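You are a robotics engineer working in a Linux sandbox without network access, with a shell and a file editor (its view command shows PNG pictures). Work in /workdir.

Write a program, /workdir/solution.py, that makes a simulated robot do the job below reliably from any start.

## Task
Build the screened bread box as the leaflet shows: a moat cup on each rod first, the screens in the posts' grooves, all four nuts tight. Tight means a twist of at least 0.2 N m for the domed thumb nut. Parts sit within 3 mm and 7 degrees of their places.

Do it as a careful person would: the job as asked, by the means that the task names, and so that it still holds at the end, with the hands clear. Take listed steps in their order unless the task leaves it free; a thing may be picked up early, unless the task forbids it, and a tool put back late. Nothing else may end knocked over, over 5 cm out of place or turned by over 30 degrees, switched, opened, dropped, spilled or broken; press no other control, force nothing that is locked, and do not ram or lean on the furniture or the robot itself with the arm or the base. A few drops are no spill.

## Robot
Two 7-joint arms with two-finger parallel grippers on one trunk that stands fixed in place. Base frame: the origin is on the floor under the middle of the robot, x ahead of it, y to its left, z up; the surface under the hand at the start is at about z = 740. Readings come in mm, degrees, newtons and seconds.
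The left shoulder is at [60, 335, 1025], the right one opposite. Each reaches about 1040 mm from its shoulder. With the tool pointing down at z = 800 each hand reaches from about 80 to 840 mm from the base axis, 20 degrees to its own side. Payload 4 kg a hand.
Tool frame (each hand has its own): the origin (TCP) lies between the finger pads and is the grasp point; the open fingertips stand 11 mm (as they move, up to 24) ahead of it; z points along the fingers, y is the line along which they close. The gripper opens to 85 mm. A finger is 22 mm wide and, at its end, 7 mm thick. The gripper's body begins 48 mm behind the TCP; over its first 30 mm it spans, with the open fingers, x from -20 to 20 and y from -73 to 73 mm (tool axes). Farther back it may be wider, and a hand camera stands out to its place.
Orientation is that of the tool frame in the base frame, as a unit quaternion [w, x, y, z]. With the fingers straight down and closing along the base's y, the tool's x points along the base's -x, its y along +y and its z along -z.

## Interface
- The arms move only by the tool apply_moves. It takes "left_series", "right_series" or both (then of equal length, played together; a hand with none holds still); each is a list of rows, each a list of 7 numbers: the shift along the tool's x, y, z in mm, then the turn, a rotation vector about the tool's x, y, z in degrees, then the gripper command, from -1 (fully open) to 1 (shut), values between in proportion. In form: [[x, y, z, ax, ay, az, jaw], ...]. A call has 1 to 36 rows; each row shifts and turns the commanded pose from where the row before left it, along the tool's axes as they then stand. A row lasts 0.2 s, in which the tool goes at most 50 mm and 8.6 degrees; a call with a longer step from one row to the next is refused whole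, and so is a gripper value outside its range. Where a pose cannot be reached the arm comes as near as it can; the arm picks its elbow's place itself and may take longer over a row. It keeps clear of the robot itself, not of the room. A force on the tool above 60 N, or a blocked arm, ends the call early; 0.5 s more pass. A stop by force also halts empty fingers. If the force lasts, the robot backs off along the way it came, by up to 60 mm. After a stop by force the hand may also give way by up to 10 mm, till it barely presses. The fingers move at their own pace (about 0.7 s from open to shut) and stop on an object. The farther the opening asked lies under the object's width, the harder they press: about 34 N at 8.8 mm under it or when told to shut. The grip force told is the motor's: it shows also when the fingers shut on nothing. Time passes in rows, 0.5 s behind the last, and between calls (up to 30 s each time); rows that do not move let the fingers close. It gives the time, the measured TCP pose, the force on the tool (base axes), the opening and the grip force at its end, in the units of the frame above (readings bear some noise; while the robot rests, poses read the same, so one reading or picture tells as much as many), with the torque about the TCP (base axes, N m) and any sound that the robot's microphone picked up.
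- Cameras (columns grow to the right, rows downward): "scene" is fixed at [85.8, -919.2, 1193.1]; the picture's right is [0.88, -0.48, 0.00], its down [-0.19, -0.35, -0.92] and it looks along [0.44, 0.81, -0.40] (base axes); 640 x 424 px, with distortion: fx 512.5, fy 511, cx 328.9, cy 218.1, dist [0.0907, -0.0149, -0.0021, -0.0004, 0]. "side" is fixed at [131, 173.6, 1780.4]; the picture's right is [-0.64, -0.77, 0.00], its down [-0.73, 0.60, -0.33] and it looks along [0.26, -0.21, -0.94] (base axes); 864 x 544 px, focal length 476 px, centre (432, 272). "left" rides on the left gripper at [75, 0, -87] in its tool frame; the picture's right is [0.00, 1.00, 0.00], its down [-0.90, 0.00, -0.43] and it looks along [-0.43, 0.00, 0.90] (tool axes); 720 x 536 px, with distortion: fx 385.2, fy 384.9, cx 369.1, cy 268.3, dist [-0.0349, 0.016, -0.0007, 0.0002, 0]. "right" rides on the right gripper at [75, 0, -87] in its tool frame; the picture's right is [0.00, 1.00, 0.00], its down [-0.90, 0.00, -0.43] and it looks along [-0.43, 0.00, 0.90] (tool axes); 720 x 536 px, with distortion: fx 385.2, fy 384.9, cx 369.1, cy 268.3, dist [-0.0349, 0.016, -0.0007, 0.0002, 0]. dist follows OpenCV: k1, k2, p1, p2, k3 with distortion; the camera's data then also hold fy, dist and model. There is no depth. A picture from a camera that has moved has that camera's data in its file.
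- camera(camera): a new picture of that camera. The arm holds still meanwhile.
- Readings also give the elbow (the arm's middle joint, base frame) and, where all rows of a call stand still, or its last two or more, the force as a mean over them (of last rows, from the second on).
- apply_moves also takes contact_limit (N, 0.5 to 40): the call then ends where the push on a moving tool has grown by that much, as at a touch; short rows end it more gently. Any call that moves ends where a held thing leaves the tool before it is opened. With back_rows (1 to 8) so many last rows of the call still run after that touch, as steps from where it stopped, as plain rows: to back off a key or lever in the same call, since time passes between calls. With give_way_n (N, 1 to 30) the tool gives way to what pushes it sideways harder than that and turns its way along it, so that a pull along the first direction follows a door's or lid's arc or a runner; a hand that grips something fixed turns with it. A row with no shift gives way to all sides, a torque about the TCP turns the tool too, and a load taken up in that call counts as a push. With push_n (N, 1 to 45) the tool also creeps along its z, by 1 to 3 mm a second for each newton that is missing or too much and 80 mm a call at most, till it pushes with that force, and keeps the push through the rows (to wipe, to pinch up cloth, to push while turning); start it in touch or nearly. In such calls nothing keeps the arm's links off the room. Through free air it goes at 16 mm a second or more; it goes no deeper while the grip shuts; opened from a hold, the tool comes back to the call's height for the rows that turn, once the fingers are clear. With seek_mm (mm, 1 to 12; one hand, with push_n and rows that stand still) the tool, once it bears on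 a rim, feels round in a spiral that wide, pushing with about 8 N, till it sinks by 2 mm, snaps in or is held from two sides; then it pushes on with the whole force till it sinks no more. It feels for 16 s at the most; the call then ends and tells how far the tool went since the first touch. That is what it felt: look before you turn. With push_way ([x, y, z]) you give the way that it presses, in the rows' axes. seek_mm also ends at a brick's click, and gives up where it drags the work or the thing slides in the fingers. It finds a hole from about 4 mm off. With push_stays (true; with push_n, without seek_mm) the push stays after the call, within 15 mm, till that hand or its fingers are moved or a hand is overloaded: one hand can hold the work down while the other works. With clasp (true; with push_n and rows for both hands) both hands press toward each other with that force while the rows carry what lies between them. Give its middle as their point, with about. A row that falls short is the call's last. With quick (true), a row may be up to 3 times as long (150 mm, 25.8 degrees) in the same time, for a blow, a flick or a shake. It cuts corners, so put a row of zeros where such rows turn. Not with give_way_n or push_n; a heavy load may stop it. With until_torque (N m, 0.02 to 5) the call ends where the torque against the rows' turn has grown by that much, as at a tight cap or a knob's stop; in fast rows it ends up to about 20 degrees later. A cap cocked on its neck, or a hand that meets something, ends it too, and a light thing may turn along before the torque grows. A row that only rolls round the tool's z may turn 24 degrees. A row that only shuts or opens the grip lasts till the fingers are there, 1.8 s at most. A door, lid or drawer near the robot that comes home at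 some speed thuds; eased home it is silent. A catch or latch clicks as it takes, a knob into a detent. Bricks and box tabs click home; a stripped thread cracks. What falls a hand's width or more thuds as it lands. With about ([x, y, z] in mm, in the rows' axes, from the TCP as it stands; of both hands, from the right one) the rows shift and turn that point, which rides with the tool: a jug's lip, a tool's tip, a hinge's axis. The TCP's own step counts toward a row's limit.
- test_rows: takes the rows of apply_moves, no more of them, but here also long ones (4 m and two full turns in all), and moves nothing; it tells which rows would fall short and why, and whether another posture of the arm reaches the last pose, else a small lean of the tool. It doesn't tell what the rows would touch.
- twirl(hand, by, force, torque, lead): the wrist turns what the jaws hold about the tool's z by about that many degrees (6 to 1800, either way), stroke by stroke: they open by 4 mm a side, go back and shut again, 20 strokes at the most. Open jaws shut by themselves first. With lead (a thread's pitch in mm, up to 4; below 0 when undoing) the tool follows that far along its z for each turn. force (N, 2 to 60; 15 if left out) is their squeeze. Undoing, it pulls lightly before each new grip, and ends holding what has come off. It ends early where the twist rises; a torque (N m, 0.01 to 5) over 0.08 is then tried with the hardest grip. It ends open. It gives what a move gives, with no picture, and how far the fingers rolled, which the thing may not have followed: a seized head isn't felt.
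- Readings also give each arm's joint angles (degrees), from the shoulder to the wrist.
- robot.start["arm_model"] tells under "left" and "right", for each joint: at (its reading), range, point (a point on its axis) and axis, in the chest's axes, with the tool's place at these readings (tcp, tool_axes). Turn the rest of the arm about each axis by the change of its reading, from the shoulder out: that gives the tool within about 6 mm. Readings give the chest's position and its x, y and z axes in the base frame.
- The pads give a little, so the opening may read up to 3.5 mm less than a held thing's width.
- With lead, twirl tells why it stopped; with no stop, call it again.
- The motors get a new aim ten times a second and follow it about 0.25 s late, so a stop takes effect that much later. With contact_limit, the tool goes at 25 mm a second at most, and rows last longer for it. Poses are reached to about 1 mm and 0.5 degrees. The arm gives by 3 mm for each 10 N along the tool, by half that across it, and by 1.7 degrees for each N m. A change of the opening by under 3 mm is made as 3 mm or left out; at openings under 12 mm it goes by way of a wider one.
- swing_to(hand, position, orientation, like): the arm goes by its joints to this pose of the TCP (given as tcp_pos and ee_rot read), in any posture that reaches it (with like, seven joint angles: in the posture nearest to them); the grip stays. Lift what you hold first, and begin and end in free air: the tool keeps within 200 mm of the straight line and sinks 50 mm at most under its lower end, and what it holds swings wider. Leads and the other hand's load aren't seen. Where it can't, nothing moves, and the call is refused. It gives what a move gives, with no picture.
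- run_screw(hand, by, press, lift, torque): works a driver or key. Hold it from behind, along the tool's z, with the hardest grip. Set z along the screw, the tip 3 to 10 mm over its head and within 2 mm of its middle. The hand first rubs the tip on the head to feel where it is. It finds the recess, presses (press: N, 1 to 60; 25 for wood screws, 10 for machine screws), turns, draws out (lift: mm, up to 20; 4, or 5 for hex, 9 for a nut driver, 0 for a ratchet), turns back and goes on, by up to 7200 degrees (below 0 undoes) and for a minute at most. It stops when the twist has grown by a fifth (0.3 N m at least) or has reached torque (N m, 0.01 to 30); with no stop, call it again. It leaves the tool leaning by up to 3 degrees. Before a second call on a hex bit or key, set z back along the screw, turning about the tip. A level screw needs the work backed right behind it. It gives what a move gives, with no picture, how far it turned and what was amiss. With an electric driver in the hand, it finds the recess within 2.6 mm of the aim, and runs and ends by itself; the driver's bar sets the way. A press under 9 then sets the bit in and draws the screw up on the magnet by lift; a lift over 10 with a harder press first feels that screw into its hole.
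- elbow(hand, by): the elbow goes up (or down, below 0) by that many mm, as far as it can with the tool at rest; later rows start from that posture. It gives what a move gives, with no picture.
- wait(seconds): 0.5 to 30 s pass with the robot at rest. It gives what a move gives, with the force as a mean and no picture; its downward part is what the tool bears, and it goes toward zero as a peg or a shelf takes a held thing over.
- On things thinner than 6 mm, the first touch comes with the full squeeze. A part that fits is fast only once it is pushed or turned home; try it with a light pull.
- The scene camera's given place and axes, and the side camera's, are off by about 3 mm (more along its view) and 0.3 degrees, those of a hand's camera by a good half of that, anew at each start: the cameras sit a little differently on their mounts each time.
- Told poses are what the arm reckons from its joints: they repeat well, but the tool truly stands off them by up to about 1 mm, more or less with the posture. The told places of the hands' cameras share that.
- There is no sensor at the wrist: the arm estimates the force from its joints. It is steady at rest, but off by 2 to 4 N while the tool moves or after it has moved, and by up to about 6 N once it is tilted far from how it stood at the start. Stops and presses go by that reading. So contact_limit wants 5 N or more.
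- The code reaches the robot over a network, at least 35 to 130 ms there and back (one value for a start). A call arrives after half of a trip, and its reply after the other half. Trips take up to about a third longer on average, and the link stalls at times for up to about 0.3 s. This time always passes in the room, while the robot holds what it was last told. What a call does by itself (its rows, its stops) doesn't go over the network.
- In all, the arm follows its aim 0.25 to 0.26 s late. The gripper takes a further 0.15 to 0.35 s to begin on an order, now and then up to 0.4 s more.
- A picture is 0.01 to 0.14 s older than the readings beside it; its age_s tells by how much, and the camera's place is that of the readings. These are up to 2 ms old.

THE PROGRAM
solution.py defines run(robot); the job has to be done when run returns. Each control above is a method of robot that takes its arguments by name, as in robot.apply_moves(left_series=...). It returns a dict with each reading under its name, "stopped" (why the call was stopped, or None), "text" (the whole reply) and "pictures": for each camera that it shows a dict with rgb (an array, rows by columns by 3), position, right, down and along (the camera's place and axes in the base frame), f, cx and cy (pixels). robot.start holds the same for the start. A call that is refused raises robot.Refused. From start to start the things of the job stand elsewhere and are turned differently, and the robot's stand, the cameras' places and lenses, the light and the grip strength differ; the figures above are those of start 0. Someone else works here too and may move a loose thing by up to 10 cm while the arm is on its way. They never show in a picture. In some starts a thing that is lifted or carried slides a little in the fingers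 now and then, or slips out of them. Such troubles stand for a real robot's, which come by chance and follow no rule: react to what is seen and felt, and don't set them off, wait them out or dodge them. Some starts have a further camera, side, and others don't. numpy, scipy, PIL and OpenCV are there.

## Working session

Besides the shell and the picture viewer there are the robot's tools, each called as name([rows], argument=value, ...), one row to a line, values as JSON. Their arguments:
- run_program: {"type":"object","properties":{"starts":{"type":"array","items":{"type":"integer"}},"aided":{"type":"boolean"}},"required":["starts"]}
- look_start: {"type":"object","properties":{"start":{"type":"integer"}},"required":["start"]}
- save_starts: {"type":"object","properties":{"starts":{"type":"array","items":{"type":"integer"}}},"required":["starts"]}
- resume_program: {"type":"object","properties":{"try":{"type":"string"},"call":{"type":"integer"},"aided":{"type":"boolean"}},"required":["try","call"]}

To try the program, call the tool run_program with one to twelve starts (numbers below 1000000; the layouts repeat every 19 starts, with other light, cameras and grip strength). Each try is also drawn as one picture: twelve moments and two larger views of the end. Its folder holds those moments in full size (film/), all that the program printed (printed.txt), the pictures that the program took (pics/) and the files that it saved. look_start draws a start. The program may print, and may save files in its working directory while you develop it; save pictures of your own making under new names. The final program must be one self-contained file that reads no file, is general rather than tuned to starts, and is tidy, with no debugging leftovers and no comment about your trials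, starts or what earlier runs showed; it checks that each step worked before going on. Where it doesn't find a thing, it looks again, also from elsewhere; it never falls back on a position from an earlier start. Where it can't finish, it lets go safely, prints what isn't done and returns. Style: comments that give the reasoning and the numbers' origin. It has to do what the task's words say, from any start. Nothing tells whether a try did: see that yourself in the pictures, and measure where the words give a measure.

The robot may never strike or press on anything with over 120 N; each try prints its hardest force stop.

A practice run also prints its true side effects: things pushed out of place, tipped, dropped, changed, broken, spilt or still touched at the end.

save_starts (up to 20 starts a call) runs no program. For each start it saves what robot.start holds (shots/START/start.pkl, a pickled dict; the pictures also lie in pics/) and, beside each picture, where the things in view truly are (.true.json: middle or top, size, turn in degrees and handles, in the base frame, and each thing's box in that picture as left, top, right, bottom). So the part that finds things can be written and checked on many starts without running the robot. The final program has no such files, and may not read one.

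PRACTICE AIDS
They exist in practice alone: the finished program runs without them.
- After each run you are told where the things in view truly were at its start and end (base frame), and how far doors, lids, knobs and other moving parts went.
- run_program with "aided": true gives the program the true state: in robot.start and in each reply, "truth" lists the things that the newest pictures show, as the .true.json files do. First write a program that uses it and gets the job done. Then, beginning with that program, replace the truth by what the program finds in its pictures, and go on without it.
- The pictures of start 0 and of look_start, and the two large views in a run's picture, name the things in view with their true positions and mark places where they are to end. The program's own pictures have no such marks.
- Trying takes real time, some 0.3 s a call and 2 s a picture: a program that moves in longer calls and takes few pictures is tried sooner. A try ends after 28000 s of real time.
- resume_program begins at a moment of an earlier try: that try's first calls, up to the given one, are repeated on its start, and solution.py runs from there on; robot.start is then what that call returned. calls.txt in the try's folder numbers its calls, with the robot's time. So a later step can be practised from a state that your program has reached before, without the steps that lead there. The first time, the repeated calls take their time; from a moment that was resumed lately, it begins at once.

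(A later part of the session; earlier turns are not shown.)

```bash
cd /workdir; cat src/a_geo.py src/b_shapes.py src/c_arm.py
```

```text
"""Builds the screened bread box: cups, floor, posts, screens, roof, nuts.

Lengths are in mm and angles in degrees, in the base frame unless a comment says otherwise.
Every part goes the same way: find it, plan grip and path, look again from close by, take it,
line it up with its seat as both hand cameras see it, feel it down, let go, and look at the result.
"""
import collections
import functools
import itertools

import cv2
import numpy as np
from scipy.linalg import block_diag
from scipy.spatial.transform import Rotation

X, Y, Z = np.eye(3)


class Trouble(Exception):
    """A step did not work out; the text says what was seen or felt."""


# ------------------------------------------------------------------ poses (4 x 4 matrices)

def shift(x=0.0, y=0.0, z=0.0):
    pose = np.eye(4)
    pose[:3, 3] = x, y, z
    return pose


def turn(axis, degrees=1.0):
    """The rotation by the rotation vector axis * degrees."""
    pose = np.eye(4)
    pose[:3, :3] = Rotation.from_rotvec(np.radians(np.multiply(axis, degrees))).as_matrix()
    return pose


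def frame(origin, x, z):
    """The pose at origin whose z axis is z and whose x axis is as near to x as can be."""
    z = unit(z)
    y = unit(np.cross(z, x))
    pose = shift(*origin)
    pose[:3, :3] = np.column_stack([np.cross(y, z), y, z])
    return pose


def unit(v):
    return v / np.maximum(np.linalg.norm(v, axis=-1, keepdims=True), 1e-9)


def inv(pose):
    return np.linalg.inv(pose)


def moved(pose, points):
    return points @ pose[:3, :3].T + pose[:3, 3]


def upright(position, yaw):
    return shift(*position) @ turn(Z, yaw)


def downward(yaw, lean=0.0):
    """The tool pointing down, then leaning so that it points toward the bearing yaw.
    With a lean above 0 the hand camera is on the low side."""
    return turn(Z, yaw) @ turn(Y, 180 - lean)


def yaw_of(pose):
    return np.degrees(np.arctan2(pose[1, 0], pose[0, 0]))


def tilt_of(pose):
    return np.degrees(np.arccos(np.clip(pose[2, 2], -1, 1)))


def wrap(angle, period=360):
    return (angle + period / 2) % period - period / 2


def at_height(pose, z):
    return shift(z=z - pose[2, 3]) @ pose


def difference(pose, other):
    """The shift and the rotation vector (base axes) that lead from other to pose."""
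    spin = Rotation.from_matrix(pose[:3, :3] @ other[:3, :3].T).as_rotvec(degrees=True)
    return np.r_[pose[:3, 3] - other[:3, 3], spin]


def nudged(pose, change):
    """The reverse of difference: pose, shifted and turned about its own origin."""
    result = turn(change[3:]) @ pose
    result[:3, 3] = pose[:3, 3] + change[:3]
    return result


def nearest(poses, pose):
    """The index of the nearest of some poses; a degree counts as a mm."""
    return int(np.argmin([np.linalg.norm(difference(each, pose)) for each in poses]))


def steps(start, end, mm, degrees):
    """Poses on the straight way from start to end, at most mm and degrees apart."""
    change = difference(end, start)
    count = int(max(np.linalg.norm(change[:3]) / mm, np.linalg.norm(change[3:]) / degrees)) + 1
    return [nudged(start, change * k / count) for k in range(1, count + 1)]


# ------------------------------------------------------------------ boxes
# A box is a 5 x 3 array: its middle, its three axes and its half sizes.

def box(x, y, z):
    """The box that spans the given ranges; a single number stands for plus and minus it."""
    ranges = np.array([(-r, r) if np.isscalar(r) else r for r in (x, y, z)], float)
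    return np.vstack([ranges.mean(1), np.eye(3), abs(ranges[:, 1] - ranges[:, 0]) / 2])


def beam(a, b, half_width, half_depth):
    """The box along the line from a to b."""
    a, b = np.asarray(a, float), np.asarray(b, float)
    along = unit(b - a)
    across = unit(np.cross(along, np.cross(X + 1e-3 * Y, along)))
    size = np.broadcast_arrays(half_width, half_depth, np.linalg.norm(b - a, axis=-1) / 2)
    return np.stack([(a + b) / 2, across, np.cross(along, across), along, np.stack(size, -1)], -2)


def placed(poses, boxes):
    """The boxes carried to a pose, or to each of many."""
    poses, boxes = np.asarray(poses)[..., None, :, :], np.asarray(boxes)
    result = boxes @ np.swapaxes(poses[..., :3, :3], -1, -2)
    result[..., 0, :] += poses[..., :3, 3]
    result[..., 4, :] = boxes[:, 4]
    return result


def clearance(moving, fixed, cap=40.0):
    """For each set of boxes in moving, the least gap to a fixed box (separating axis test)."""
    flat = moving.reshape(-1, 5, 3)
    local = np.einsum('kij,nkj->nki', fixed[:, 1:4], flat[:, None, 0] - fixed[:, 0])
    apart = np.linalg.norm(np.maximum(abs(local) - fixed[:, 4], 0), axis=2)
    i, k = np.nonzero(apart - np.linalg.norm(flat[:, 4], axis=1)[:, None] < cap)
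    a, b = flat[i], fixed[k]
    crossed = np.cross(a[:, 1:4, None], b[:, None, 1:4]).reshape(-1, 9, 3)
    axes = np.concatenate([a[:, 1:4], b[:, 1:4], unit(crossed)], 1)
    gap = abs(axes @ (a[:, 0] - b[:, 0])[..., None])
    for each in a, b:
        gap -= abs(axes @ each[:, 1:4].transpose(0, 2, 1)) @ each[:, 4, :, None]
    gap[np.linalg.norm(axes, axis=2) < 0.5] = -cap       # parallel edges give no axis
    least = np.full(len(flat), cap)
    np.minimum.at(least, i, gap.max((1, 2), initial=-cap))
    return least.reshape(moving.shape[:-2]).min(-1)


def hidden(eye, points, boxes):
    """Which points have a box between themselves and the eye. The boxes count as a little
    smaller than they are, so that none hides the edges on its own near side."""
    start = np.einsum('kij,kj->ki', boxes[:, 1:4], eye - boxes[:, 0])
    way = np.einsum('kij,nj->nki', boxes[:, 1:4], points - eye) + 1e-9
    half = np.copysign(np.maximum(boxes[:, 4] - 0.15, 0), way)
    enter, leave = ((-half - start) / way).max(2), ((half - start) / way).min(2)
    return ((enter < leave) & (enter < 1) & (leave > 0.1)).any(1)


# ------------------------------------------------------------------ the kit
# Sizes were measured in hand camera pictures. A part's origin is the middle of its underside.

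TABLE = 740.0
ROD_TIP, PLINTH_TOP = 181.0, 16.0                       # over the table
RODS = np.array([(90.0, 70), (90, -70), (-90, -70), (-90, 70)])
PITCH = 1.0                                              # of the rods' thread
TIGHT = 0.2                                              # N m, as the task says
BAR = 10.6                                               # the width of a screen's frame
WINDOW = shift(z=51.7) @ turn(X, 90)                     # the plane of its mesh


def rectangle(x, y):
    return np.array([(x, y), (-x, y), (-x, -y), (x, -y)], float)


def circle(radius, middle=(0, 0)):
    count = 12 if radius < 5 else 32
    angles = np.arange(count) * 2 * np.pi / count
    return middle + radius / np.cos(np.pi / count) * np.column_stack([np.cos(angles), np.sin(angles)])


def prism(outline, low, high, parts='top foot sides', pose=np.eye(4), spacing=2.5):
    """Samples along the edges of an upright prism; a hole has its outline clockwise.
    A sample is a 5 x 3 array: the point, the edge's direction, the normals of the two faces that
    meet there, and flags (an edge of a round side shows only as its contour; the top outline)."""
    corners = np.column_stack([outline, np.zeros(len(outline))])
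    ahead = np.roll(corners, -1, 0)
    normals = np.cross(unit(ahead - corners), Z)
    edges = []
    for a, b, normal, before in zip(corners, ahead, normals, np.roll(normals, 1, 0)):
        if 'top' in parts:
            edges.append((a + high * Z, b + high * Z, Z, normal, (0, 1, 0)))
        if 'foot' in parts:
            edges.append((a + low * Z, b + low * Z, -Z, normal, (0, 0, 0)))
        if 'sides' in parts:
            edges.append((a + low * Z, a + high * Z, before, normal, (before @ normal > 0.5, 0, 0)))
    samples = []
    for a, b, one, other, flags in edges:
        count = max(round(np.linalg.norm(b - a) / spacing), 1)
        samples += [(a + (b - a) * (k + 0.5) / count, unit(b - a), one, other, flags) for k in range(count)]
    return placed(pose, np.array(samples, float))


def star(outer, inner, points):
    """A star outline with notches on the y axis."""
    angles = np.pi / 2 + np.arange(2 * points) * np.pi / points
    return np.tile([inner, outer], points)[:, None] * np.column_stack([np.cos(angles), np.sin(angles)])


def dome(radius, low, high):
    """Samples like those of a prism, for the contour of half an ellipsoid."""
    def at(longitude, latitude):
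        ball = moved(turn(Z, longitude) @ turn(Y, -latitude), X)
        return ball * (radius, radius, high - low) + low * Z, unit(ball / (radius, radius, high - low))

    samples = []
    for a, b in itertools.product(range(0, 360, 12), range(8, 88, 16)):
        for p, q in (6, 0), (0, 8):          # the edges toward the next facet round, and the next one up
            run = at(a + p + q, b + q + p)[0] - at(a + p - q, b + q - p)[0]
            samples.append((at(a + p, b + q)[0], unit(run), at(a, b)[1], at(a + 2 * p, b + 2 * q)[1], (1, 0, 0)))
    return np.array(samples, float)


def disc_boxes(radius, heights):
    """Boxes that together make the octagon inside a cylinder."""
    bar = box(radius * np.cos(np.pi / 8), radius * np.sin(np.pi / 8), heights)[None]
    return [placed(turn(Z, 45 * k), bar)[0] for k in range(4)]


def holes(height):
    return [prism(circle(3.8, rod)[::-1], 0, height, 'top') for rod in RODS]


class Shape:
    """A kind of thing: the edges to measure it by, boxes for what it hides and blocks, and the
    turn about its z axis after which it looks the same (0 for a round thing). It is first
    spotted by a patch of colour: (colour, half length, half width, height) of a top face.
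    chance is the share of its edges that a wrong guess may match; right ones match twice that.
    lookalikes are changes of its pose after which its patch looks much the same, and rocking
    tells by how much it may rest higher, and turned about its x and y axes."""

    def __init__(self, name, period, patch, edges, boxes, chance=0.27, lookalikes=(), rocking=(0.3, 0.1, 0.1)):
        self.name, self.period, self.patch, self.chance = name, period, patch, chance
        self.lookalikes, self.rocking = [np.eye(4), *lookalikes], rocking
        self.edges, self.boxes = np.concatenate(edges), np.array(boxes)
        self.height = self.edges[:, 0, 2].max()
        self.flat = patch[1] > 60        # a board or a screen
        self.round = period < 90         # it fits its seat however it is turned
        self.spins = [turn(Z, angle) for angle in range(0, 360, period or 15)]
        # A part that has fallen over is a shape of its own: whole is then the upright shape, and
        # stance its pose in this one. kin are the ways to lie that take up much the same place.
        self.whole, self.stance, self.kin = self, np.eye(4), [self]

    def leaning(self, tilt):
        """The pose in which a round part touches the table, with its top tipped toward +x."""
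        pose = turn(Y, tilt) @ shift(z=-self.height / 2)
        return shift(z=-moved(pose @ turn(Z, self.period / 2), self.edges[:, 0])[:, 2].min()) @ pose

    def tipped(self, how, tilt):
        """The shape of a round part that rests so. A nut then lies between two of its points."""
        stance, askew = self.leaning(tilt), tilt < 180
        shape = Shape(f'{self.name} {how}', 360 if askew else self.period, self.patch,
                      [placed(stance @ turn(Z, askew * self.period / 2), self.edges)], placed(stance, self.boxes),
                      self.chance, [turn(Z, yaw) for yaw in range(30, 360 * askew, 30)], (0.5, 3, 3))
        shape.whole, shape.stance, shape.kin = self, stance, self.kin
        self.kin.append(shape)
        return shape


def window(half):
    """The corners of a screen's window, in the plane WINDOW."""
    return rectangle(half - BAR, 52.2 - BAR)


def screen_shape(name, half):
    """A screen may lean a little in its slot of the rack."""
    return Shape(name, 180, ('pine', half, 3, 104),
                 [prism(rectangle(half, 3), 0, 104, spacing=4), prism(window(half)[::-1], -3, 3, 'top foot', WINDOW, 6)],
                 [box(half, 3, (0, 104))], lookalikes=[shift(BAR), shift(-BAR)], rocking=(0.3, 1.5, 0.1))


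PLINTH = Shape('plinth', 180, ('wood', 118, 98, PLINTH_TOP),
               [prism(rectangle(117.5, 97.5), 1.2, 15.3, 'top foot', spacing=6)]
               + [prism(circle(2.8, rod), PLINTH_TOP, 180.5, 'top sides', spacing=5) for rod in RODS],
               [box(117.5, 97.5, (1.2, 15.3))]
               + [box((x - 2, x + 2), (y - 2, y + 2), (PLINTH_TOP, ROD_TIP)) for x, y in RODS])
CUP = Shape('cup', 0, ('teal', 23, 23, 16),
            [prism(circle(22.75), 0, 16.5), prism(circle(20)[::-1], 0, 16.5, 'top'),
             prism(circle(7.85), 4, 32.2, 'top sides'), prism(circle(3.5)[::-1], 0, 32.2, 'top')],
            disc_boxes(22.7, (0, 16.5)) + disc_boxes(7.8, (0, 32)))
FLOOR = Shape('floor board', 180, ('wood', 105, 85, 12),
              [prism(rectangle(105, 85), 0.1, 12.7, 'top foot', spacing=6),
               prism(rectangle(101.5, 81.5)[::-1], 8, 12.7, 'top', spacing=6)] + holes(8),
              [box(105, 85, (0, 8))] + [box(105, (s * 81.5, s * 85), (8, 12.7)) for s in (1, -1)]
              + [box((s * 101.5, s * 105), 85, (8, 12.7)) for s in (1, -1)])
POST = Shape('post', 360, ('wood', 11, 11, 105),     # its grooves face its +x and +y
             [prism(np.array([(-11, -11), (11, -11), (11, -3.7), (6, -3.7), (6, 3.7), (11, 3.7), (11, 11),
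                              (3.7, 11), (3.7, 6), (-3.7, 6), (-3.7, 11), (-11, 11)]), 0, 105),
              prism(circle(3.75)[::-1], 0, 105, 'top')],
             [box((-11, 6), (-11, 6), (0, 105)), box((3.7, 11), (3.7, 11), (0, 105)),
              box(11, (-11, -3.7), (0, 105)), box((-11, -3.7), 11, (0, 105))],
             chance=0.33, lookalikes=[turn(Z, angle) for angle in (90, 180, 270)])
FALLEN_POST = Shape('fallen post', 180, ('wood', 52, 11, 22),     # one of its ends may lie on something
                    [prism(rectangle(52.5, 11), 0, 22, spacing=3)], [box(52.5, 11, (0, 22))], chance=0.33,
                    lookalikes=[shift(z=0.9 * abs(slope)) @ turn(Y, slope) for slope in (10, -10, 20, -20)],
                    rocking=(4, 5, 5))
FALLEN_POST.whole = POST
LONG_SCREEN, SHORT_SCREEN = screen_shape('long screen', 83), screen_shape('short screen', 63)
ROOF = Shape('roof', 360, ('wood', 61, 46, 14),   # the hatch's knob lies toward its -y
             [prism(rectangle(105.3, 85.3), 0, 8, 'top foot', spacing=6),
              prism(rectangle(60.8, 45.8), 8, 14, 'top', spacing=6),
              prism(circle(7.1, (0, -28)), 14, 32, 'top')] + holes(8),
             [box(105, 85, (0, 8)), box(61, (-46, 54), (8, 14)), box(5, (-33, -23), (14, 32))],
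             lookalikes=[turn(Z, 180)])
NUT = Shape('nut', 36, ('brass', 12.5, 12.5, 14),
            [prism(star(13, 11.8, 10), 4.8, 13.8, spacing=2), prism(circle(8.4), 0, 4.8, 'foot sides'),
             dome(11.4, 13.8, 19.5), prism(circle(4.2)[::-1], 0, 0, 'foot')],
            disc_boxes(12.2, (4.8, 13.8)) + disc_boxes(8.4, (0, 17)), chance=0.17)
# The ways in which they come to rest after a fall, each on two of their rims or on one face.
NUT_ON_EDGE, NUT_ON_SIDE = NUT.tipped('on edge', 52), NUT.tipped('on its side', 90)
NUT_ON_HEAD = NUT.tipped('upside down', 180)
CUP_ON_SIDE, CUP_ON_HEAD = CUP.tipped('on its side', 90), CUP.tipped('upside down', 134)


# ------------------------------------------------------------------ the robot

CAMERA = frame((75, 0, -87), Y, np.array([-0.4309, 0, 0.9024]))   # in the tool frame, as told
HOME = np.array([-25.0, 12, 0, 80, 0, 88, 0])   # joints: hand high, drawn in, off to its own side
SHUT, FULL_OPENING = 0.0, 85.0
TOOL_SPREAD = np.diag([0.6] * 3 + [0.08] * 3)     # told: poses are off by up to about 1 mm
MOUNT_SPREAD = np.diag([2.0] * 3 + [0.25] * 3)    # told: a good half of 3 mm and 0.3 degrees
TRUNK, NECK = box((-200, 110), 230, (0, 1000)), box((-150, 50), 50, (1000, 1800))


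def fingertip(opening):
    """How far the fingertips stand ahead of the TCP. They swing on 57 mm links: the told
    11 mm when open, 24 mm when nearly shut."""
    return np.sqrt(57 ** 2 - (opening / 2 - 5.4) ** 2) - 32.7


def finger_boxes(opening):
    tip, half = fingertip(opening), opening / 2
    boxes = []
    for s in 1, -1:
        boxes += [box(11, (s * half, s * (half + 7)), (tip - 37, tip)),
                  box(11, (s * half, s * (half + 12)), (tip - 37, tip - 8))]
    return np.array(boxes)


def linkage_boxes(opening):
    """Knuckles and finger links: told sizes, and outlines measured in pictures of the hand."""
    tip, half, knuckle = fingertip(opening), opening / 2, 63 + opening / 8.5
    boxes = [box(20, knuckle, (-78, -56)), box(20, knuckle - 8, (-56, -48))]
    for s in 1, -1:
        boxes += [box(19, (s * (half + 1), s * (half + 22)), (tip - 56, tip - 37)),
                  beam((0, s * (half + 22), tip - 45), (0, s * (knuckle - 6), -55), 14, 8)]
    return np.array(boxes)


BODY = np.array([box(38, 38, (-170, -78)), box(44, 44, (-350, -170)),               # gripper, wrist
                 box((62, 106), 16, (-115, -76)), box((38, 75), 16, (-128, -98)),   # camera, bracket
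                 box((-53, -28), 18, (-120, -78)), box((0, 85), 45, (-170, -133))])  # plug, housing


def hand_boxes(opening):
    return np.concatenate([finger_boxes(opening), linkage_boxes(opening), BODY])


class Chain:
    """The joints of one arm, reckoned for many postures at once."""

    def __init__(self, model, chest):
        self.at = np.array(model['at'], float)
        self.range = np.array(model['range'], float)
        self.points = moved(chest, np.array(model['point'], float))
        self.axes = unit(np.array(model['axis'], float)) @ chest[:3, :3].T
        x, _, z = np.array(model['tool_axes'], float)
        self.tool = chest @ frame(model['tcp'], x, z)

    def forward(self, joints):
        """The tool's poses, and the points and axes of the joints."""
        angles = np.radians(joints - self.at)[:, :, None, None]
        pose = np.tile(np.eye(4), (len(joints), 1, 1))
        points, axes = np.empty((2, len(joints), 7, 3))
        for k, (point, axis) in enumerate(zip(self.points, self.axes)):
            points[:, k] = pose[:, :3, :3] @ point + pose[:, :3, 3]
            axes[:, k] = pose[:, :3, :3] @ axis
            cross = np.cross(np.eye(3), axis)
            pose[:, :3, :3] = pose[:, :3, :3] @ (np.eye(3) + np.sin(angles[:, k]) * cross
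                                                 + (1 - np.cos(angles[:, k])) * (cross @ cross))
            pose[:, :3, 3] = points[:, k] - pose[:, :3, :3] @ point
        return pose @ self.tool, points, axes

    def toward(self, joints, goal, damping=1e-3):
        """One least-motion step toward the goal, which is how the arm's own controller moves,
        and the miss before it (mm; a radian counts as 300 mm)."""
        pose, points, axes = self.forward(joints)
        spin = Rotation.from_matrix(goal[:3, :3] @ pose[:, :3, :3].transpose(0, 2, 1)).as_rotvec()
        miss = np.concatenate([(goal[:3, 3] - pose[:, :3, 3]) / 300, spin], 1)
        columns = np.concatenate([np.cross(axes, pose[:, None, :3, 3] - points) / 300, axes], 2)
        square = columns.transpose(0, 2, 1) @ columns + damping * np.eye(6)
        step = (columns @ np.linalg.solve(square, miss[..., None]))[..., 0]
        step /= np.maximum(1, 2 * abs(step).max(1, keepdims=True))
        return joints + np.degrees(step), 300 * np.linalg.norm(miss, axis=1)

    def ease(self, joints):
        """Degrees left to the nearest joint limit, or to the upright upper arm, near which
        the shoulder would have to spin."""
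        room = np.minimum(joints - self.range[:, 0], self.range[:, 1] - joints).min(-1)
        return np.minimum(room, joints[..., 1] + 3)

    def postures(self, goal):
        """A spread of postures for a pose, with shoulder and wrist bent the same way as at
        home, so that a swing between any two needs no flip."""
        low, high = (-100, 10, -130, 60, -90, 40, -170), (70, 80, 130, 110, 90, 100, 170)
        joints = np.random.default_rng(0).uniform(low, high, (70, 7))
        for damping in [3e-2] * 10 + [1e-4] * 10:
            joints, miss = self.toward(joints, goal, damping)
        joints = wrap(joints)
        return joints[(miss < 1) & (self.ease(joints) > 3) & (joints[:, 5] > 0) & (abs(joints[:, 0]) < 125)]

    def follow(self, joints, poses):
        """The postures that the arm would pass along the poses, and the least ease on the way."""
        trace, ease = [], self.ease(joints)
        for goal in poses:
            for _ in range(3):
                joints, miss = self.toward(joints, goal)
            ease = np.minimum(ease, np.where(miss < 2, self.ease(joints), -miss))
            trace.append(joints)
        return np.array(trace), ease

    def links(self, joints):
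        """Forearm and upper arm (its outer two thirds) as boxes 90 mm thick."""
        _, points, _ = self.forward(joints)
        shoulder, elbow, wrist = points[:, 1], points[:, 3], points[:, 5]
        return np.stack([beam(elbow, wrist, 45, 45), beam((2 * shoulder + elbow) / 3, elbow, 45, 45)], 1)


class Arm:
    """One arm: its readings, its moves and its camera."""

    def __init__(self, robot, name, state):
        self.robot, self.name, self.state = robot, name, state
        x, _, z = np.array(state['chest axes'], float)
        self.chain = Chain(state['arm_model'][name], frame(state['chest position'], x, z))
        self.side = 1 if name == 'left' else -1
        self.aim = self.pose             # where the present command holds the tool, on average
        self.opening = self.width        # the commanded opening
        self.grasped = 0.0               # the thickness of what was last grasped
        self.link = self.last_seen = Link(self.pose, TOOL_SPREAD)   # the true pose, as pictures tell it
        self.mount = Link(CAMERA, MOUNT_SPREAD)
        self.other = None
        # The room that the parked arm takes, with 30 mm to spare.
        self.parked = np.concatenate([placed(self.chain.forward(HOME[None])[0][0], hand_boxes(FULL_OPENING)),
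                                      self.chain.links(HOME[None])[0]])
        self.parked[:, 4] += 30

    @property
    def pose(self):
        w, x, y, z = self.state[self.name + '_ee_rot']
        pose = shift(*self.state[self.name + '_tcp_pos'])
        pose[:3, :3] = Rotation.from_quat([x, y, z, w]).as_matrix()
        return pose

    @property
    def joints(self):
        return np.array(self.state[self.name + '_joint angles'], float)

    @property
    def width(self):
        return min(self.state[self.name + '_width'], FULL_OPENING)

    def boxes(self):
        return np.concatenate([placed(self.link.pose, hand_boxes(self.width)),
                               self.chain.links(self.joints[None])[0]])

    @property
    def holds(self):
        """Whether what was last grasped is between the shut fingers; the pads give a little."""
        return self.opening == SHUT and -3.5 < self.width - self.grasped < 2.5

    def call(self, control, **arguments):
        before, reply = self.pose, getattr(self.robot, control)(**arguments)
        self.state.update(reply)
        self.link = Link(self.link.pose @ inv(before) @ self.pose, TOOL_SPREAD)
        return reply['stopped']

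    def look(self):
        picture = self.robot.camera(camera=self.name)['pictures'][self.name]
        # The camera's place is told more finely than the tool's.
        told, last = frame(picture['position'], picture['right'], picture['along']) @ inv(CAMERA), self.last_seen
        self.link = self.last_seen = Link(told, TOOL_SPREAD)
        if np.linalg.norm(difference(told, last.expected)) < 40:     # near by, it is off by the same
            self.link.pose = last.pose @ inv(last.expected) @ told
        return Shot(picture, self)

    def aim_for(self, pose):
        """What to command so that the tool truly comes to a pose near by."""
        return self.pose @ inv(self.link.pose) @ pose

    def move(self, *goals, opening=None, mm=40, degrees=8, **limits):
        """Goes straight from goal to goal. Returns why it stopped early, or None."""
        if opening is not None:
            self.opening = opening
        poses = [self.aim]
        for goal in goals:
            poses += steps(poses[-1], goal, mm, degrees)
        rows = [[*map(float, difference(inv(a) @ b, np.eye(4))), 1 - 2 * float(self.opening) / FULL_OPENING]
                for a, b in zip(poses, poses[1:])]
        for first in range(0, len(rows), 36):
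            stopped = self.call('apply_moves', **{self.name + '_series': rows[first:first + 36]}, **limits)
            if stopped:
                self.aim = self.pose
                if 'line' in stopped:    # the commanded pose stays on the rows' line
                    fine = [p for a, b in zip(poses, poses[1:]) for p in steps(a, b, 0.2, 0.2)]
                    self.aim = fine[nearest(fine, self.aim)]
                return stopped
        arrived = np.linalg.norm(difference(self.pose, poses[-1])) < 6
        self.aim = poses[-1] if arrived else self.pose
        return None

    def go(self, *goals, **options):
        """A move through free air, which has to arrive."""
        stopped = self.move(*goals, **options)
        miss = difference(self.pose, goals[-1])
        if stopped or np.linalg.norm(miss[:3]) > 6 or np.linalg.norm(miss[3:]) > 3:
            raise Trouble(f'the {self.name} hand did not arrive: {stopped or miss.round(1)}')
        # Each move ends about 0.4 mm off at random; a miss well beyond that is there to stay.
        self.aim = nudged(goals[-1], miss * np.where(abs(miss) > 1.3, 1, 0.3))

    def follow(self, route, force):
        """Goes slowly along a route close to things. A touch of that force is trouble."""
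        for pose, opening in route:
            self.go(pose, opening=opening, mm=8, degrees=2, contact_limit=force)

    def touch(self, *goals, mm=2.5):
        """Goes slowly till it meets something. The reading of the force is rough enough to stop
        a free move now and then, so a stop has to come twice."""
        return self.move(*goals, mm=mm, contact_limit=6) and self.move(goals[-1], mm=mm, contact_limit=6)

    def grip(self, opening):
        self.move(self.aim, opening=opening)

    def grasp(self, part, thickness):
        self.grip(SHUT)
        self.grasped = thickness
        if not self.holds:
            raise Trouble(f'the fingers shut to {self.width} mm on the {part.shape.name}')

    def feel(self):
        """Feels round on a rim for the hole, and pushes down into it."""
        self.call('apply_moves', **{self.name + '_series': [[0, 0, 0, 0, 0, 0, 1]] * 3},
                  push_n=8, seek_mm=3, push_way=(-self.pose[2, :3]).tolist())
        self.aim = self.pose

    def swing(self, joints):
        """Goes by the joints to a posture; in two halves where the whole swing is refused."""
        goal = self.chain.forward(joints[None])[0][0]
        x, y, z, w = map(float, Rotation.from_matrix(goal[:3, :3]).as_quat())
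        try:
            stopped = self.call('swing_to', hand=self.name, position=goal[:3, 3].tolist(),
                                orientation=[w, x, y, z], like=joints.tolist())
        except self.robot.Refused as refusal:
            if abs(joints - self.joints).max() < 25:
                raise Trouble(f'the {self.name} arm cannot swing: {refusal}')
            self.swing((self.joints + joints) / 2)
            return self.swing(joints)
        self.aim = self.pose if stopped else goal
        if stopped:
            raise Trouble(f'the {self.name} arm was stopped in a swing: {stopped}')
```

```bash
cd /workdir; cat src/d_sight.py
```

```text
# ------------------------------------------------------------------ measuring in pictures

# Range of hue (degrees), range of saturation and least value, wide enough for the cameras' casts.
COLOURS = {'wood': ((8, 29), (0.22, 1), 0.1), 'pine': ((28, 41), (0.3, 0.62), 0.5),
           'brass': ((30, 70), (0.4, 1), 0.1), 'teal': ((172, 210), (0.2, 1), 0.05),
           'card': ((10, 72), (0, 0.25), 0.3), 'table': ((50, 145), (0.07, 0.3), 0.3)}
TABLE_TINT = np.array([0.89, 1, 0.86])     # red, green and blue of the table top, mean of many cameras


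def coloured(rgb, colour):
    hue, saturation, value = cv2.split(cv2.cvtColor(rgb, cv2.COLOR_RGB2HSV))
    (low, high), (pale, deep), dark = COLOURS[colour]
    return (hue > low) & (hue < high) & (saturation >= pale) & (saturation <= deep) & (value > dark)


def spread_of(shifts, turns, pivot=np.eye(4)):
    """By how much a pose may be off: the standard deviations of shifts along the axes of a pivot
    frame and of turns about them. Each column is one such motion, in the pose's own frame."""
    axes, lever = pivot[:3, :3], np.cross(np.eye(3), pivot[:3, 3])
    motions = np.block([[axes, np.radians(lever @ axes)], [np.zeros((3, 3)), axes]])
    return motions * np.r_[np.broadcast_to(shifts, 3), np.broadcast_to(turns, 3)]


def sliding(shape, mm, degrees):
    """The spread of a thing on its support. A cup's turn cannot be seen."""
    rise, roll, slope = shape.rocking
    return spread_of((mm, mm, rise), (roll, slope, degrees if shape.period else 0.01))


class Link:
    """A pose relative to the link before it in a chain, with where it is expected and its spread."""

    def __init__(self, pose, spread):
        self.pose, self.expected, self.spread = pose, pose, spread


def chained(links):
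    """The pose of each link of a chain in the base frame."""
    return list(itertools.accumulate((link.pose for link in links), np.matmul))


class Thing:
    """A thing that lies on the table, sits on another thing, or is held by an arm."""

    def __init__(self, shape, pose, spread, carrier=None):
        self.shape, self.link, self.carrier = shape, Link(pose, spread), carrier
        self.seat = None                 # its pose on the plinth, once it is known to sit right

    @property
    def turned(self):
        """By how many degrees it is turned on its seat; only a post has the play for that."""
        return yaw_of(inv(self.seat) @ self.link.pose) if self.shape is POST else 0.0

    @property
    def fallen(self):
        return self.shape is not self.shape.whole or tilt_of(self.pose) > 10

    @property
    def spins(self):
        """The changes of its pose after which it is the same. A fallen screen has no top."""
        flips = [shift(z=104) @ turn(Y, 180)] if self.shape.flat and self.fallen else []
        return [spin @ flip for spin in self.shape.spins for flip in [np.eye(4), *flips]]

    def reseat(self):
        """Rods and grooves keep a part within about a mm of its seat, so each measurement starts
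        afresh from there. Its many edges pull hard, and the narrow spread keeps it from straying."""
        spread = spread_of((0.3, 0.3, 0.1), (0.15, 0.15, 15 / self.shape.patch[1]))
        self.link = Link(self.seat @ turn(Z, self.turned), spread)

    def links(self, shot=None):
        if self.carrier is None:
            return [self.link]
        held_then = shot is not None and self.carrier in shot.tools
        return [shot.tools[self.carrier] if held_then else self.carrier.link, self.link]

    @property
    def pose(self):
        return chained(self.links())[-1]

    def boxes(self, shot=None):
        return placed(chained(self.links(shot))[-1], self.shape.boxes)


class Shot:
    """A hand camera's picture, with the arms as they stood."""

    def __init__(self, picture, arm):
        self.focal = np.array([picture['f'], picture['fy']])
        self.centre, self.distortion = np.array([picture['cx'], picture['cy']]), picture['dist']
        self.tools = {each: each.link for each in (arm, arm.other)}
        self.links = [arm.link, arm.mount]
        self.arms = np.concatenate([placed(arm.link.pose, hand_boxes(arm.width)[:-len(BODY)]), arm.other.boxes()])
        self.rgb = picture['rgb']
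        # The lens blurs light, not pixel values: only with the gamma undone do edges lie true.
        self.light = cv2.GaussianBlur((self.rgb.astype(np.float32) / 255) ** 2.2, (0, 0), 0.6)

    @property
    def pose(self):
        return chained(self.links)[-1]

    def project(self, points):
        """Pixels of points, and whether they lie in the picture."""
        local = moved(inv(self.pose), points)
        xy = np.clip(local[..., :2] / np.maximum(local[..., 2:], 1), -2, 2)
        k1, k2, p1, p2, k3 = self.distortion
        r2 = (xy ** 2).sum(-1, keepdims=True)
        xy = xy * (1 + r2 * (k1 + r2 * (k2 + r2 * k3)) + 2 * xy @ [[p2], [p1]]) + r2 * [p2, p1]
        pixels = xy * self.focal + self.centre
        inside = (pixels > 3) & (pixels < np.array(self.rgb.shape[1::-1]) - 4)
        return pixels, inside.all(-1) & (local[..., 2] > 20)

    def mask(self, colour):
        rgb = cv2.GaussianBlur(self.rgb, (3, 3), 0).astype(np.float32) / 255
        table = rgb[coloured(rgb, 'table')][::20]
        if len(table) > 1000:        # the table top serves to take out the camera's colour cast
            rgb *= TABLE_TINT / np.median(table / table[:, 1:2], 0)
        return coloured(rgb, colour).astype(np.float32)

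    def colour_at(self, colour, points):
        """For a grid of points: whether the picture has the colour there, and whether it shows them."""
        pixels, inside = self.project(points)
        coarse = points[::6, ::6]
        free = ~hidden(self.pose[:3, 3], coarse.reshape(-1, 3), self.arms).reshape(coarse.shape[:2])
        shown = inside & free.repeat(6, 0).repeat(6, 1)[:len(points), :points.shape[1]]
        return sample(self.mask(colour), pixels) * shown, shown

    def shade(self, pose, radii):
        """The light in the darker places on some circles round a pose's z axis."""
        points = np.pad(np.vstack([circle(radius) for radius in radii]), ((0, 0), (0, 1)))
        return np.percentile(sample(self.light, self.project(moved(pose, points))[0][None]).mean(2), 15) + 1e-4

    def frames(self, outer, inner):
        """The poses in which a frame with these corners would give an outline in pine wood."""
        mask = cv2.morphologyEx(self.mask('pine').astype(np.uint8), cv2.MORPH_OPEN, np.ones((3, 3), np.uint8))
        contours, family = cv2.findContours(mask, cv2.RETR_CCOMP, cv2.CHAIN_APPROX_SIMPLE)
        lens = np.column_stack([np.diag([*self.focal, 1])[:, :2], [*self.centre, 1]])
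        for k, contour in enumerate(contours):
            corners = np.pad(outer if family[0, k, 3] < 0 else inner, ((0, 0), (0, 1)))
            for pixels, first in itertools.product(quadrangles(contour), (0, 1)):
                _, *fits = cv2.solvePnPGeneric(corners, np.roll(pixels, first, 0), lens, np.array(self.distortion),
                                               flags=cv2.SOLVEPNP_IPPE)
                yield from (self.pose @ shift(*place.ravel()) @ turn(np.degrees(spin.ravel()))
                            for spin, place, error in zip(*fits) if error < 2.5)


def quadrangles(contour):
    """Those that four of the five longest sides of a contour's hull make, so a corner may be hidden."""
    hull = cv2.approxPolyDP(cv2.convexHull(contour), 2, True)[:, 0] * 1.0
    area, ends = cv2.contourArea(hull.astype(np.float32)), np.pad(hull, ((0, 0), (0, 1)), constant_values=1)
    sides = np.cross(ends, np.roll(ends, -1, 0))
    longest = np.sort(np.argsort(-np.linalg.norm(sides[:, :2], axis=1))[:5])
    for four in itertools.combinations(sides[longest], 4):
        corners = np.cross(four, np.roll(four, -1, 0))
        pixels = corners[:, :2] / (corners[:, 2:] + 1e-9)
        if 1000 < area and abs(cv2.contourArea(pixels.astype(np.float32)) / area - 1) < 0.25:
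            yield pixels


def sample(image, pixels):
    return cv2.remap(image, pixels.astype(np.float32), None, cv2.INTER_LINEAR, borderMode=cv2.BORDER_REPLICATE)


class Sighting:
    """The edges of one thing that should show in one shot, and for each of their samples the
    strongest edges that the picture has within reach (pixels) across it."""

    def __init__(self, thing, shot, screening, reach):
        links, camera = thing.links(shot), shot.pose
        pose, eye = chained(links)[-1], camera[:3, 3]
        edges = placed(pose, thing.shape.edges)
        # The edges of a face that is seen at under 3 degrees run together, and would match anyhow.
        facing = (edges[:, 2:4] @ unit(eye - edges[:, 0])[..., None])[..., 0] > 0.05
        keep = np.where(edges[:, 4, 0] > 0, facing[:, 0] != facing[:, 1], facing.any(1))
        keep[keep] = shot.project(edges[keep, 0])[1]
        keep[keep] = ~hidden(eye, edges[keep, 0], screening)
        points, ways = edges[keep, 0], edges[keep, 1]
        self.thing, self.shot, self.index, self.count = thing, shot, np.flatnonzero(keep), len(points)
        if not self.count:
            return
        self.pixels = shot.project(points)[0]
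        run = shot.project(points + ways)[0] - self.pixels
        along, self.pixels_per_mm = unit(run), np.linalg.norm(run, axis=1).max()
        self.across = along[:, ::-1] * (1, -1)
        # Samples that crowd within 4 pixels, or lie on an inner crease, count for less.
        self.share = np.minimum(np.linalg.norm(run, axis=1) * 0.7, 1) * np.where(facing[keep].all(1), 0.5, 1)
        self.offsets, self.strengths = self.peaks(along, reach)

        # How each sample moves across its edge (pixels) with each link of the two chains.
        slope = np.column_stack([((shot.project(points + 0.1 * axis)[0] - self.pixels) * self.across).sum(1)
                                 for axis in (X, Y, Z)]) * 10
        self.slopes = {}
        for sign, chain in (1, links), (-1, shot.links):
            for link, at in zip(chain, chained(chain)):
                block = np.hstack([slope @ at[:3, :3], np.radians(np.cross(points - at[:3, 3], slope)) @ at[:3, :3]])
                self.slopes[link] = self.slopes.get(link, 0) + sign * block

    def peaks(self, along, reach):
        ticks = np.arange(-reach - 1, reach + 1.1, 0.5)
        line = self.pixels[:, None] + ticks[:, None] * self.across[:, None]
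        strips = [sample(self.shot.light, line + side * along[:, None]) for side in (-1.5, 0, 1.5)]
        mean = sum(strips) / 3
        rise = np.linalg.norm(mean[:, 2:] - mean[:, :-2], axis=2)
        slant = np.linalg.norm(strips[2] - strips[0], axis=2)[:, 2:-2] / 3
        left, middle, right = rise[:, :-2], rise[:, 1:-1], rise[:, 2:]
        power = np.where((middle > left) & (middle >= right), np.maximum(middle - 1.5 * slant, 0), 0)
        where = ticks[2:-2] + 0.25 * (left - right) / np.minimum(left - 2 * middle + right, -1e-6)
        power *= 9 * (mean[:, 2:-2].mean(2) + 0.003) ** -0.75       # so that edges in shade count alike
        best = np.argsort(-power, axis=1)[:, :2 + int(reach) // 2]
        power = np.take_along_axis(power, best, 1)
        return np.take_along_axis(where, best, 1), power ** 2 / (power ** 2 + 1)   # grain gives about 0.25

    def pull(self, moves, blur):
        """For samples moved by so many pixels: how well each sits on an edge, and where that is."""
        weights = self.strengths * np.exp(-0.5 * ((self.offsets - moves[..., None]) / blur) ** 2)
        return weights.max(-1), (weights * self.offsets).sum(-1) / (weights.sum(-1) + 1e-9)


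def sightings(things, shots, others, reach):
    found = []
    for shot in shots:
        screening = np.concatenate([shot.arms, solid({*things, *others}, shot)])
        found += [Sighting(thing, shot, screening, reach) for thing in things]
    return [each for each in found if each.count > 3]


def agreement(seen):
    """The share of the edges in view that the pictures bear out."""
    total = sum(each.share.sum() for each in seen)
    return sum(each.share @ each.pull(np.zeros(1), 1.0)[0] for each in seen) / (total + 3)


def evidence(seen, thing=None):
    """How many edge samples, of all or of one thing, are borne out beyond chance. A few don't count."""
    return sum(each.share @ (each.pull(np.zeros(1), 1.0)[0] - each.thing.shape.chance)
               for each in seen if thing in (None, each.thing)) - 3


def likeness(seen):
    """A score for choosing between poses that look much alike. Of a post only the top outline
    counts, which shows its grooves far better than the sides do. A nut has the same outline
    upside down, but then its hole shows, less than half as bright as the collar round it."""
    score = 0.0
    for each in seen:
        shape, match = each.thing.shape, each.pull(np.zeros(1), 1.0)[0]
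        score += each.share @ (shape.edges[each.index, 4, 1] * (match - 0.4) if shape is POST else match - 0.3)
        if shape is NUT_ON_HEAD:
            hole, collar = (each.shot.shade(each.thing.pose @ shape.stance, radii) for radii in ((1, 2, 2.7), (5.5, 7)))
            score += 30 * max(0.75 - hole / collar, -0.3)
    return score


def step_link(link, change):
    link.pose = link.pose @ nudged(np.eye(4), change)


def search(link, things, shots, others, spread):
    """Moves a link to where the things' edges match best, within about spread."""
    seen = sightings(things, shots, others, 18)
    if not seen:
        return
    slopes = [each.slopes[link] @ spread for each in seen]
    tries = np.random.default_rng(0).normal(size=(300, 6)) * np.linspace(0, 1.3, 300)[:, None]
    for blur, kept in (2.5, 40), (2.0, 20), (1.5, 20), (1.2, 10), (1.0, 10), (0.8, 1):
        normal, pull, score = np.eye(6), 0, -0.5 * (tries ** 2).sum(1)
        for each, slope in zip(seen, slopes):
            match, target = each.pull(tries @ slope.T, blur)
            weight = each.share * match / (match + 0.1)
            normal = normal + (weight[:, None] * slope.T) @ slope
            pull, score = pull + (weight * target) @ slope, score + match @ each.share
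        tries = np.linalg.solve(normal, pull[..., None])[np.argsort(-score)[:kept], :, 0]
    step_link(link, spread @ tries[0])


def relocate(link, things, shots, others, spread, guesses=(), enough=0.45):
    """A search from where the link was last seen, from where it is expected, and from any further
    guesses. As long as the match is poor, it starts again from farther off."""
    starts = [link.pose, *guesses] + [link.expected] * int(np.linalg.norm(difference(link.pose, link.expected)) > 2)
    jumps = np.random.default_rng(0).normal(size=(14, 6)) @ spread.T
    farther = [link.pose @ nudged(np.eye(4), jump * min(k / 3, 2.5)) for k, jump in enumerate(jumps, 1)]
    results = []
    for link.pose in starts + farther:
        search(link, things, shots, others, spread)
        seen = sightings(things, shots, others, 3)
        views = [[each for each in seen if each.shot is shot] for shot in shots]
        score = sum(evidence(view) / np.sqrt(sum(each.share.sum() for each in view) + 9) for view in views)
        results.append((score, agreement(seen), link.pose))
        _, match, link.pose = max(results, key=lambda result: result[0])
        if len(results) >= len(starts) and match > enough:
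            return


def fit(things, shots, others=(), blurs=(1.5, 1.0, 0.7)):
    """Adjusts things, tools and camera mounts together so that the things' edges fall on the
    pictures' edges, each within its spread. Returns the sightings as they then are."""
    for blur in blurs:
        seen = sightings(things, shots, others, 2 + 2 * blur)
        links = list(dict.fromkeys(link for each in seen for link in each.slopes))
        if not links:
            return seen
        columns = [np.concatenate([6 * links.index(link) + np.arange(6) for link in each.slopes]) for each in seen]
        slopes = [np.hstack(list(each.slopes.values())) for each in seen]
        stiffness = block_diag(*(inv(link.spread @ link.spread.T) for link in links))
        back = np.concatenate([difference(inv(link.pose) @ link.expected, np.eye(4)) for link in links])
        change = np.zeros(len(back))
        for _ in range(4):
            normal, pull = stiffness.copy(), stiffness @ back
            for each, slope, column in zip(seen, slopes, columns):
                match, target = each.pull(slope @ change[column], blur)
                weight = each.share * match / (match + 0.1)     # a sample is good to about a pixel
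                normal[np.ix_(column, column)] += (weight * slope.T) @ slope
                pull[column] += (weight * target) @ slope
            change = np.linalg.solve(normal, pull)
        for link, part in zip(links, change.reshape(-1, 6)):
            step_link(link, part)
    return sightings(things, shots, others, 3)


# ------------------------------------------------------------------ finding things

def colour_map(colour, z, shots, middle, reach, step):
    """A level grid, and the share of the shots that have the colour at each of its points.
    The shots agree only on what truly lies at that height."""
    xs, ys = (np.arange(m - r, m + r, step) for m, r in zip(middle, np.broadcast_to(reach, 2)))
    grid = np.stack(np.meshgrid(xs, ys, [z], indexing='ij'), -1)[:, :, 0]
    votes, views = np.sum([shot.colour_at(colour, grid) for shot in shots], 0, dtype=np.float32)
    return grid, votes / (views + 0.5)


def spot(shape, foot, shots, middle, reach, count):
    """The likeliest rough poses of an upright thing, by its patch of colour, with their scores."""
    colour, length, width, height = shape.patch
    step, band = (3, 12) if width > 30 else (1.5, 5)
    grid, shares = colour_map(colour, foot + height, shots, middle, np.add(reach, length), step)

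    def outside(x, y, yaw):
        c, s = np.cos(np.radians(yaw)), np.sin(np.radians(yaw))
        square = np.maximum(abs(c * x + s * y) - length, abs(c * y - s * x) - width)
        return np.hypot(x, y) - length if shape.whole.round else square

    half = int((1.5 * length + band) / step)
    x, y = np.mgrid[-half:half + 1, -half:half + 1] * step
    best, yaws = np.full((2, *shares.shape), -1, np.float32)
    for yaw in [0] if shape.whole.round else np.arange(0, 90 if length == width else 180, min(100 / length, 10)):
        out = outside(x, y, yaw)
        inner, outer = (out < 0) & (out > -2 * band), (out > 0) & (out < band)
        score = cv2.filter2D(shares, -1, inner / inner.sum() - outer / outer.sum(), borderType=cv2.BORDER_CONSTANT)
        yaws[score > best], best = yaw, np.maximum(best, score)
    found = []
    while len(found) < count and best.max() > 0.15:
        peak = np.unravel_index(best.argmax(), best.shape)
        found.append((upright(grid[peak] - height * Z, yaws[peak]), best[peak]))
        best[outside(*(grid - grid[peak])[..., :2].transpose(2, 0, 1), yaws[peak]) < 6] = -1
    return found


def settle(thing, mm):
    """Expects a thing to rest where it was last seen, give or take so many mm. Only a fallen
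    post or screen is long enough to lean on something; all else stands level."""
    link = thing.link
    level = upright((*link.pose[:2, 3], link.expected[2, 3]), yaw_of(link.pose))
    link.expected = link.pose if thing.fallen and not thing.shape.whole.round else level
    link.spread = sliding(thing.shape, mm, 50 * mm / thing.shape.patch[1])
    if thing.fallen and thing.shape.flat:
        link.spread = spread_of(mm, mm, WINDOW)


def tell_apart(thing, shots, others, shapes=()):
    """Of the poses in which a thing that stands free looks much the same, keeps the best match.
    Any further shapes that it may have must match clearly better than its present one."""
    start, present, ranked = thing.link.pose, thing.shape, []
    for shape in dict.fromkeys([present, *shapes]):
        for change in shape.lookalikes:
            thing.shape, thing.link.pose = shape, start @ change
            search(thing.link, [thing], shots, others, sliding(shape, 2, 12 if shape.whole.round else 66 / shape.patch[1]))
            score = likeness(sightings([thing], shots, others, 3)) + 3 * (shape is present)
            ranked.append((score, shape, thing.link.pose))
    _, thing.shape, thing.link.pose = max(ranked, key=lambda entry: entry[0])


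Candidate = collections.namedtuple('Candidate', 'score match thing')


def examined(thing, colour, shots, others, fixtures=()):
    """A rough find as a list of one candidate, or of none if something else is in its place."""
    if clearance(thing.boxes()[None], np.concatenate([solid(others), *fixtures]))[0] < -4:
        return []
    search(thing.link, [thing], shots, others, thing.link.spread)
    seen = sightings([thing], shots, others, 3)
    return [Candidate(colour * evidence(seen), agreement(seen), thing)]


def candidates(shape, foot, shots, others, middle, reach, count, fixtures=()):
    """What may be things of a shape that rest at the height foot, at the count likeliest spots."""
    length = shape.patch[1]
    rough = sliding(shape, 2.5, min(100 / length, 8))
    rough[0, 0] = max(2.5, length / 12)          # the patch tells least about the long way
    return [candidate for pose, colour in spot(shape, foot, shots, middle, reach, count)
            for change in (shape.lookalikes if shape is not shape.whole else [np.eye(4)])
            for candidate in examined(Thing(shape, pose @ change, rough), colour, shots, others, fixtures)]


def fallen_screens(shape, shots, others):
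    """What may be screens that lie or lean anyhow, on the table or on something low."""
    half = shape.patch[1]
    things = [Thing(shape, pose @ inv(WINDOW), spread_of(4, 3, WINDOW))
              for shot in shots for pose in shot.frames(rectangle(half, 52), window(half))]
    return [candidate for thing in things
            if 10 < tilt_of(thing.pose) < 170 and -25 < moved(thing.pose, shape.edges[:, 0])[:, 2].min() - TABLE < 70
            for candidate in examined(thing, 0.5, shots, others)]


def choose(ranked, count, found=()):
    """Adds the best candidates to those found, up to count things that are clear of one another."""
    found = list(found)
    for score, _, thing in sorted(ranked, key=lambda candidate: -candidate.score):
        if score > 0 and len(found) < count and clearance(thing.boxes()[None], solid(found))[0] > -2:
            if tilt_of(thing.pose) > 90:
                thing.link = Link(thing.pose @ thing.spins[1], thing.link.spread)
            settle(thing, 5)
            found.append(thing)
    return found


def solid(things, shot=None):
    return np.concatenate([np.empty((0, 5, 3))] + [thing.boxes(shot) for thing in things])


def stands(shots, plinth):
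    """Boxes for the two card stands behind the work, from where their bases begin. The taller
    one is 265 mm high and its top edge hangs 28 mm behind the front of its base."""
    x, y = plinth.pose[:2, 3]
    grid, shares = colour_map('card', TABLE + 3, shots, (x + 260, y), (170, 400), 5)
    bases = cv2.morphologyEx((shares > 0.45).astype(np.uint8), cv2.MORPH_OPEN, np.ones((3, 9), np.uint8))
    fronts = np.where(bases, grid[..., 0], np.inf).min(0).reshape(8, -1).min(1)
    # The outer strips go on beyond the table, where the room's floor has the colour of card.
    fronts[[0, -1]] = fronts[[1, -2]]
    fronts = np.minimum(fronts, np.median(fronts) + 20)
    return np.reshape([box((front + 15, front + 300), (y - 400 + 100 * k, y - 300 + 100 * k), (TABLE, TABLE + 275))
                       for k, front in enumerate(fronts) if np.isfinite(front)], (-1, 5, 3))


def table_spots(shots, plinth):
    """Places in front of the work that have table top for 45 mm all round, small things apart."""
    x, y = plinth.pose[:2, 3]
    grid, shares = colour_map('table', TABLE, shots, (x - 150, y), (250, 440), 10)
    table = cv2.morphologyEx(np.pad(shares > 0.6, 9).astype(np.uint8), cv2.MORPH_CLOSE, np.ones((9, 9), np.uint8))
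    inner = cv2.erode(table, np.ones((9, 9), np.uint8))[9:-9, 9:-9] > 0
    return grid[inner & (grid[..., 0] < x)]
```

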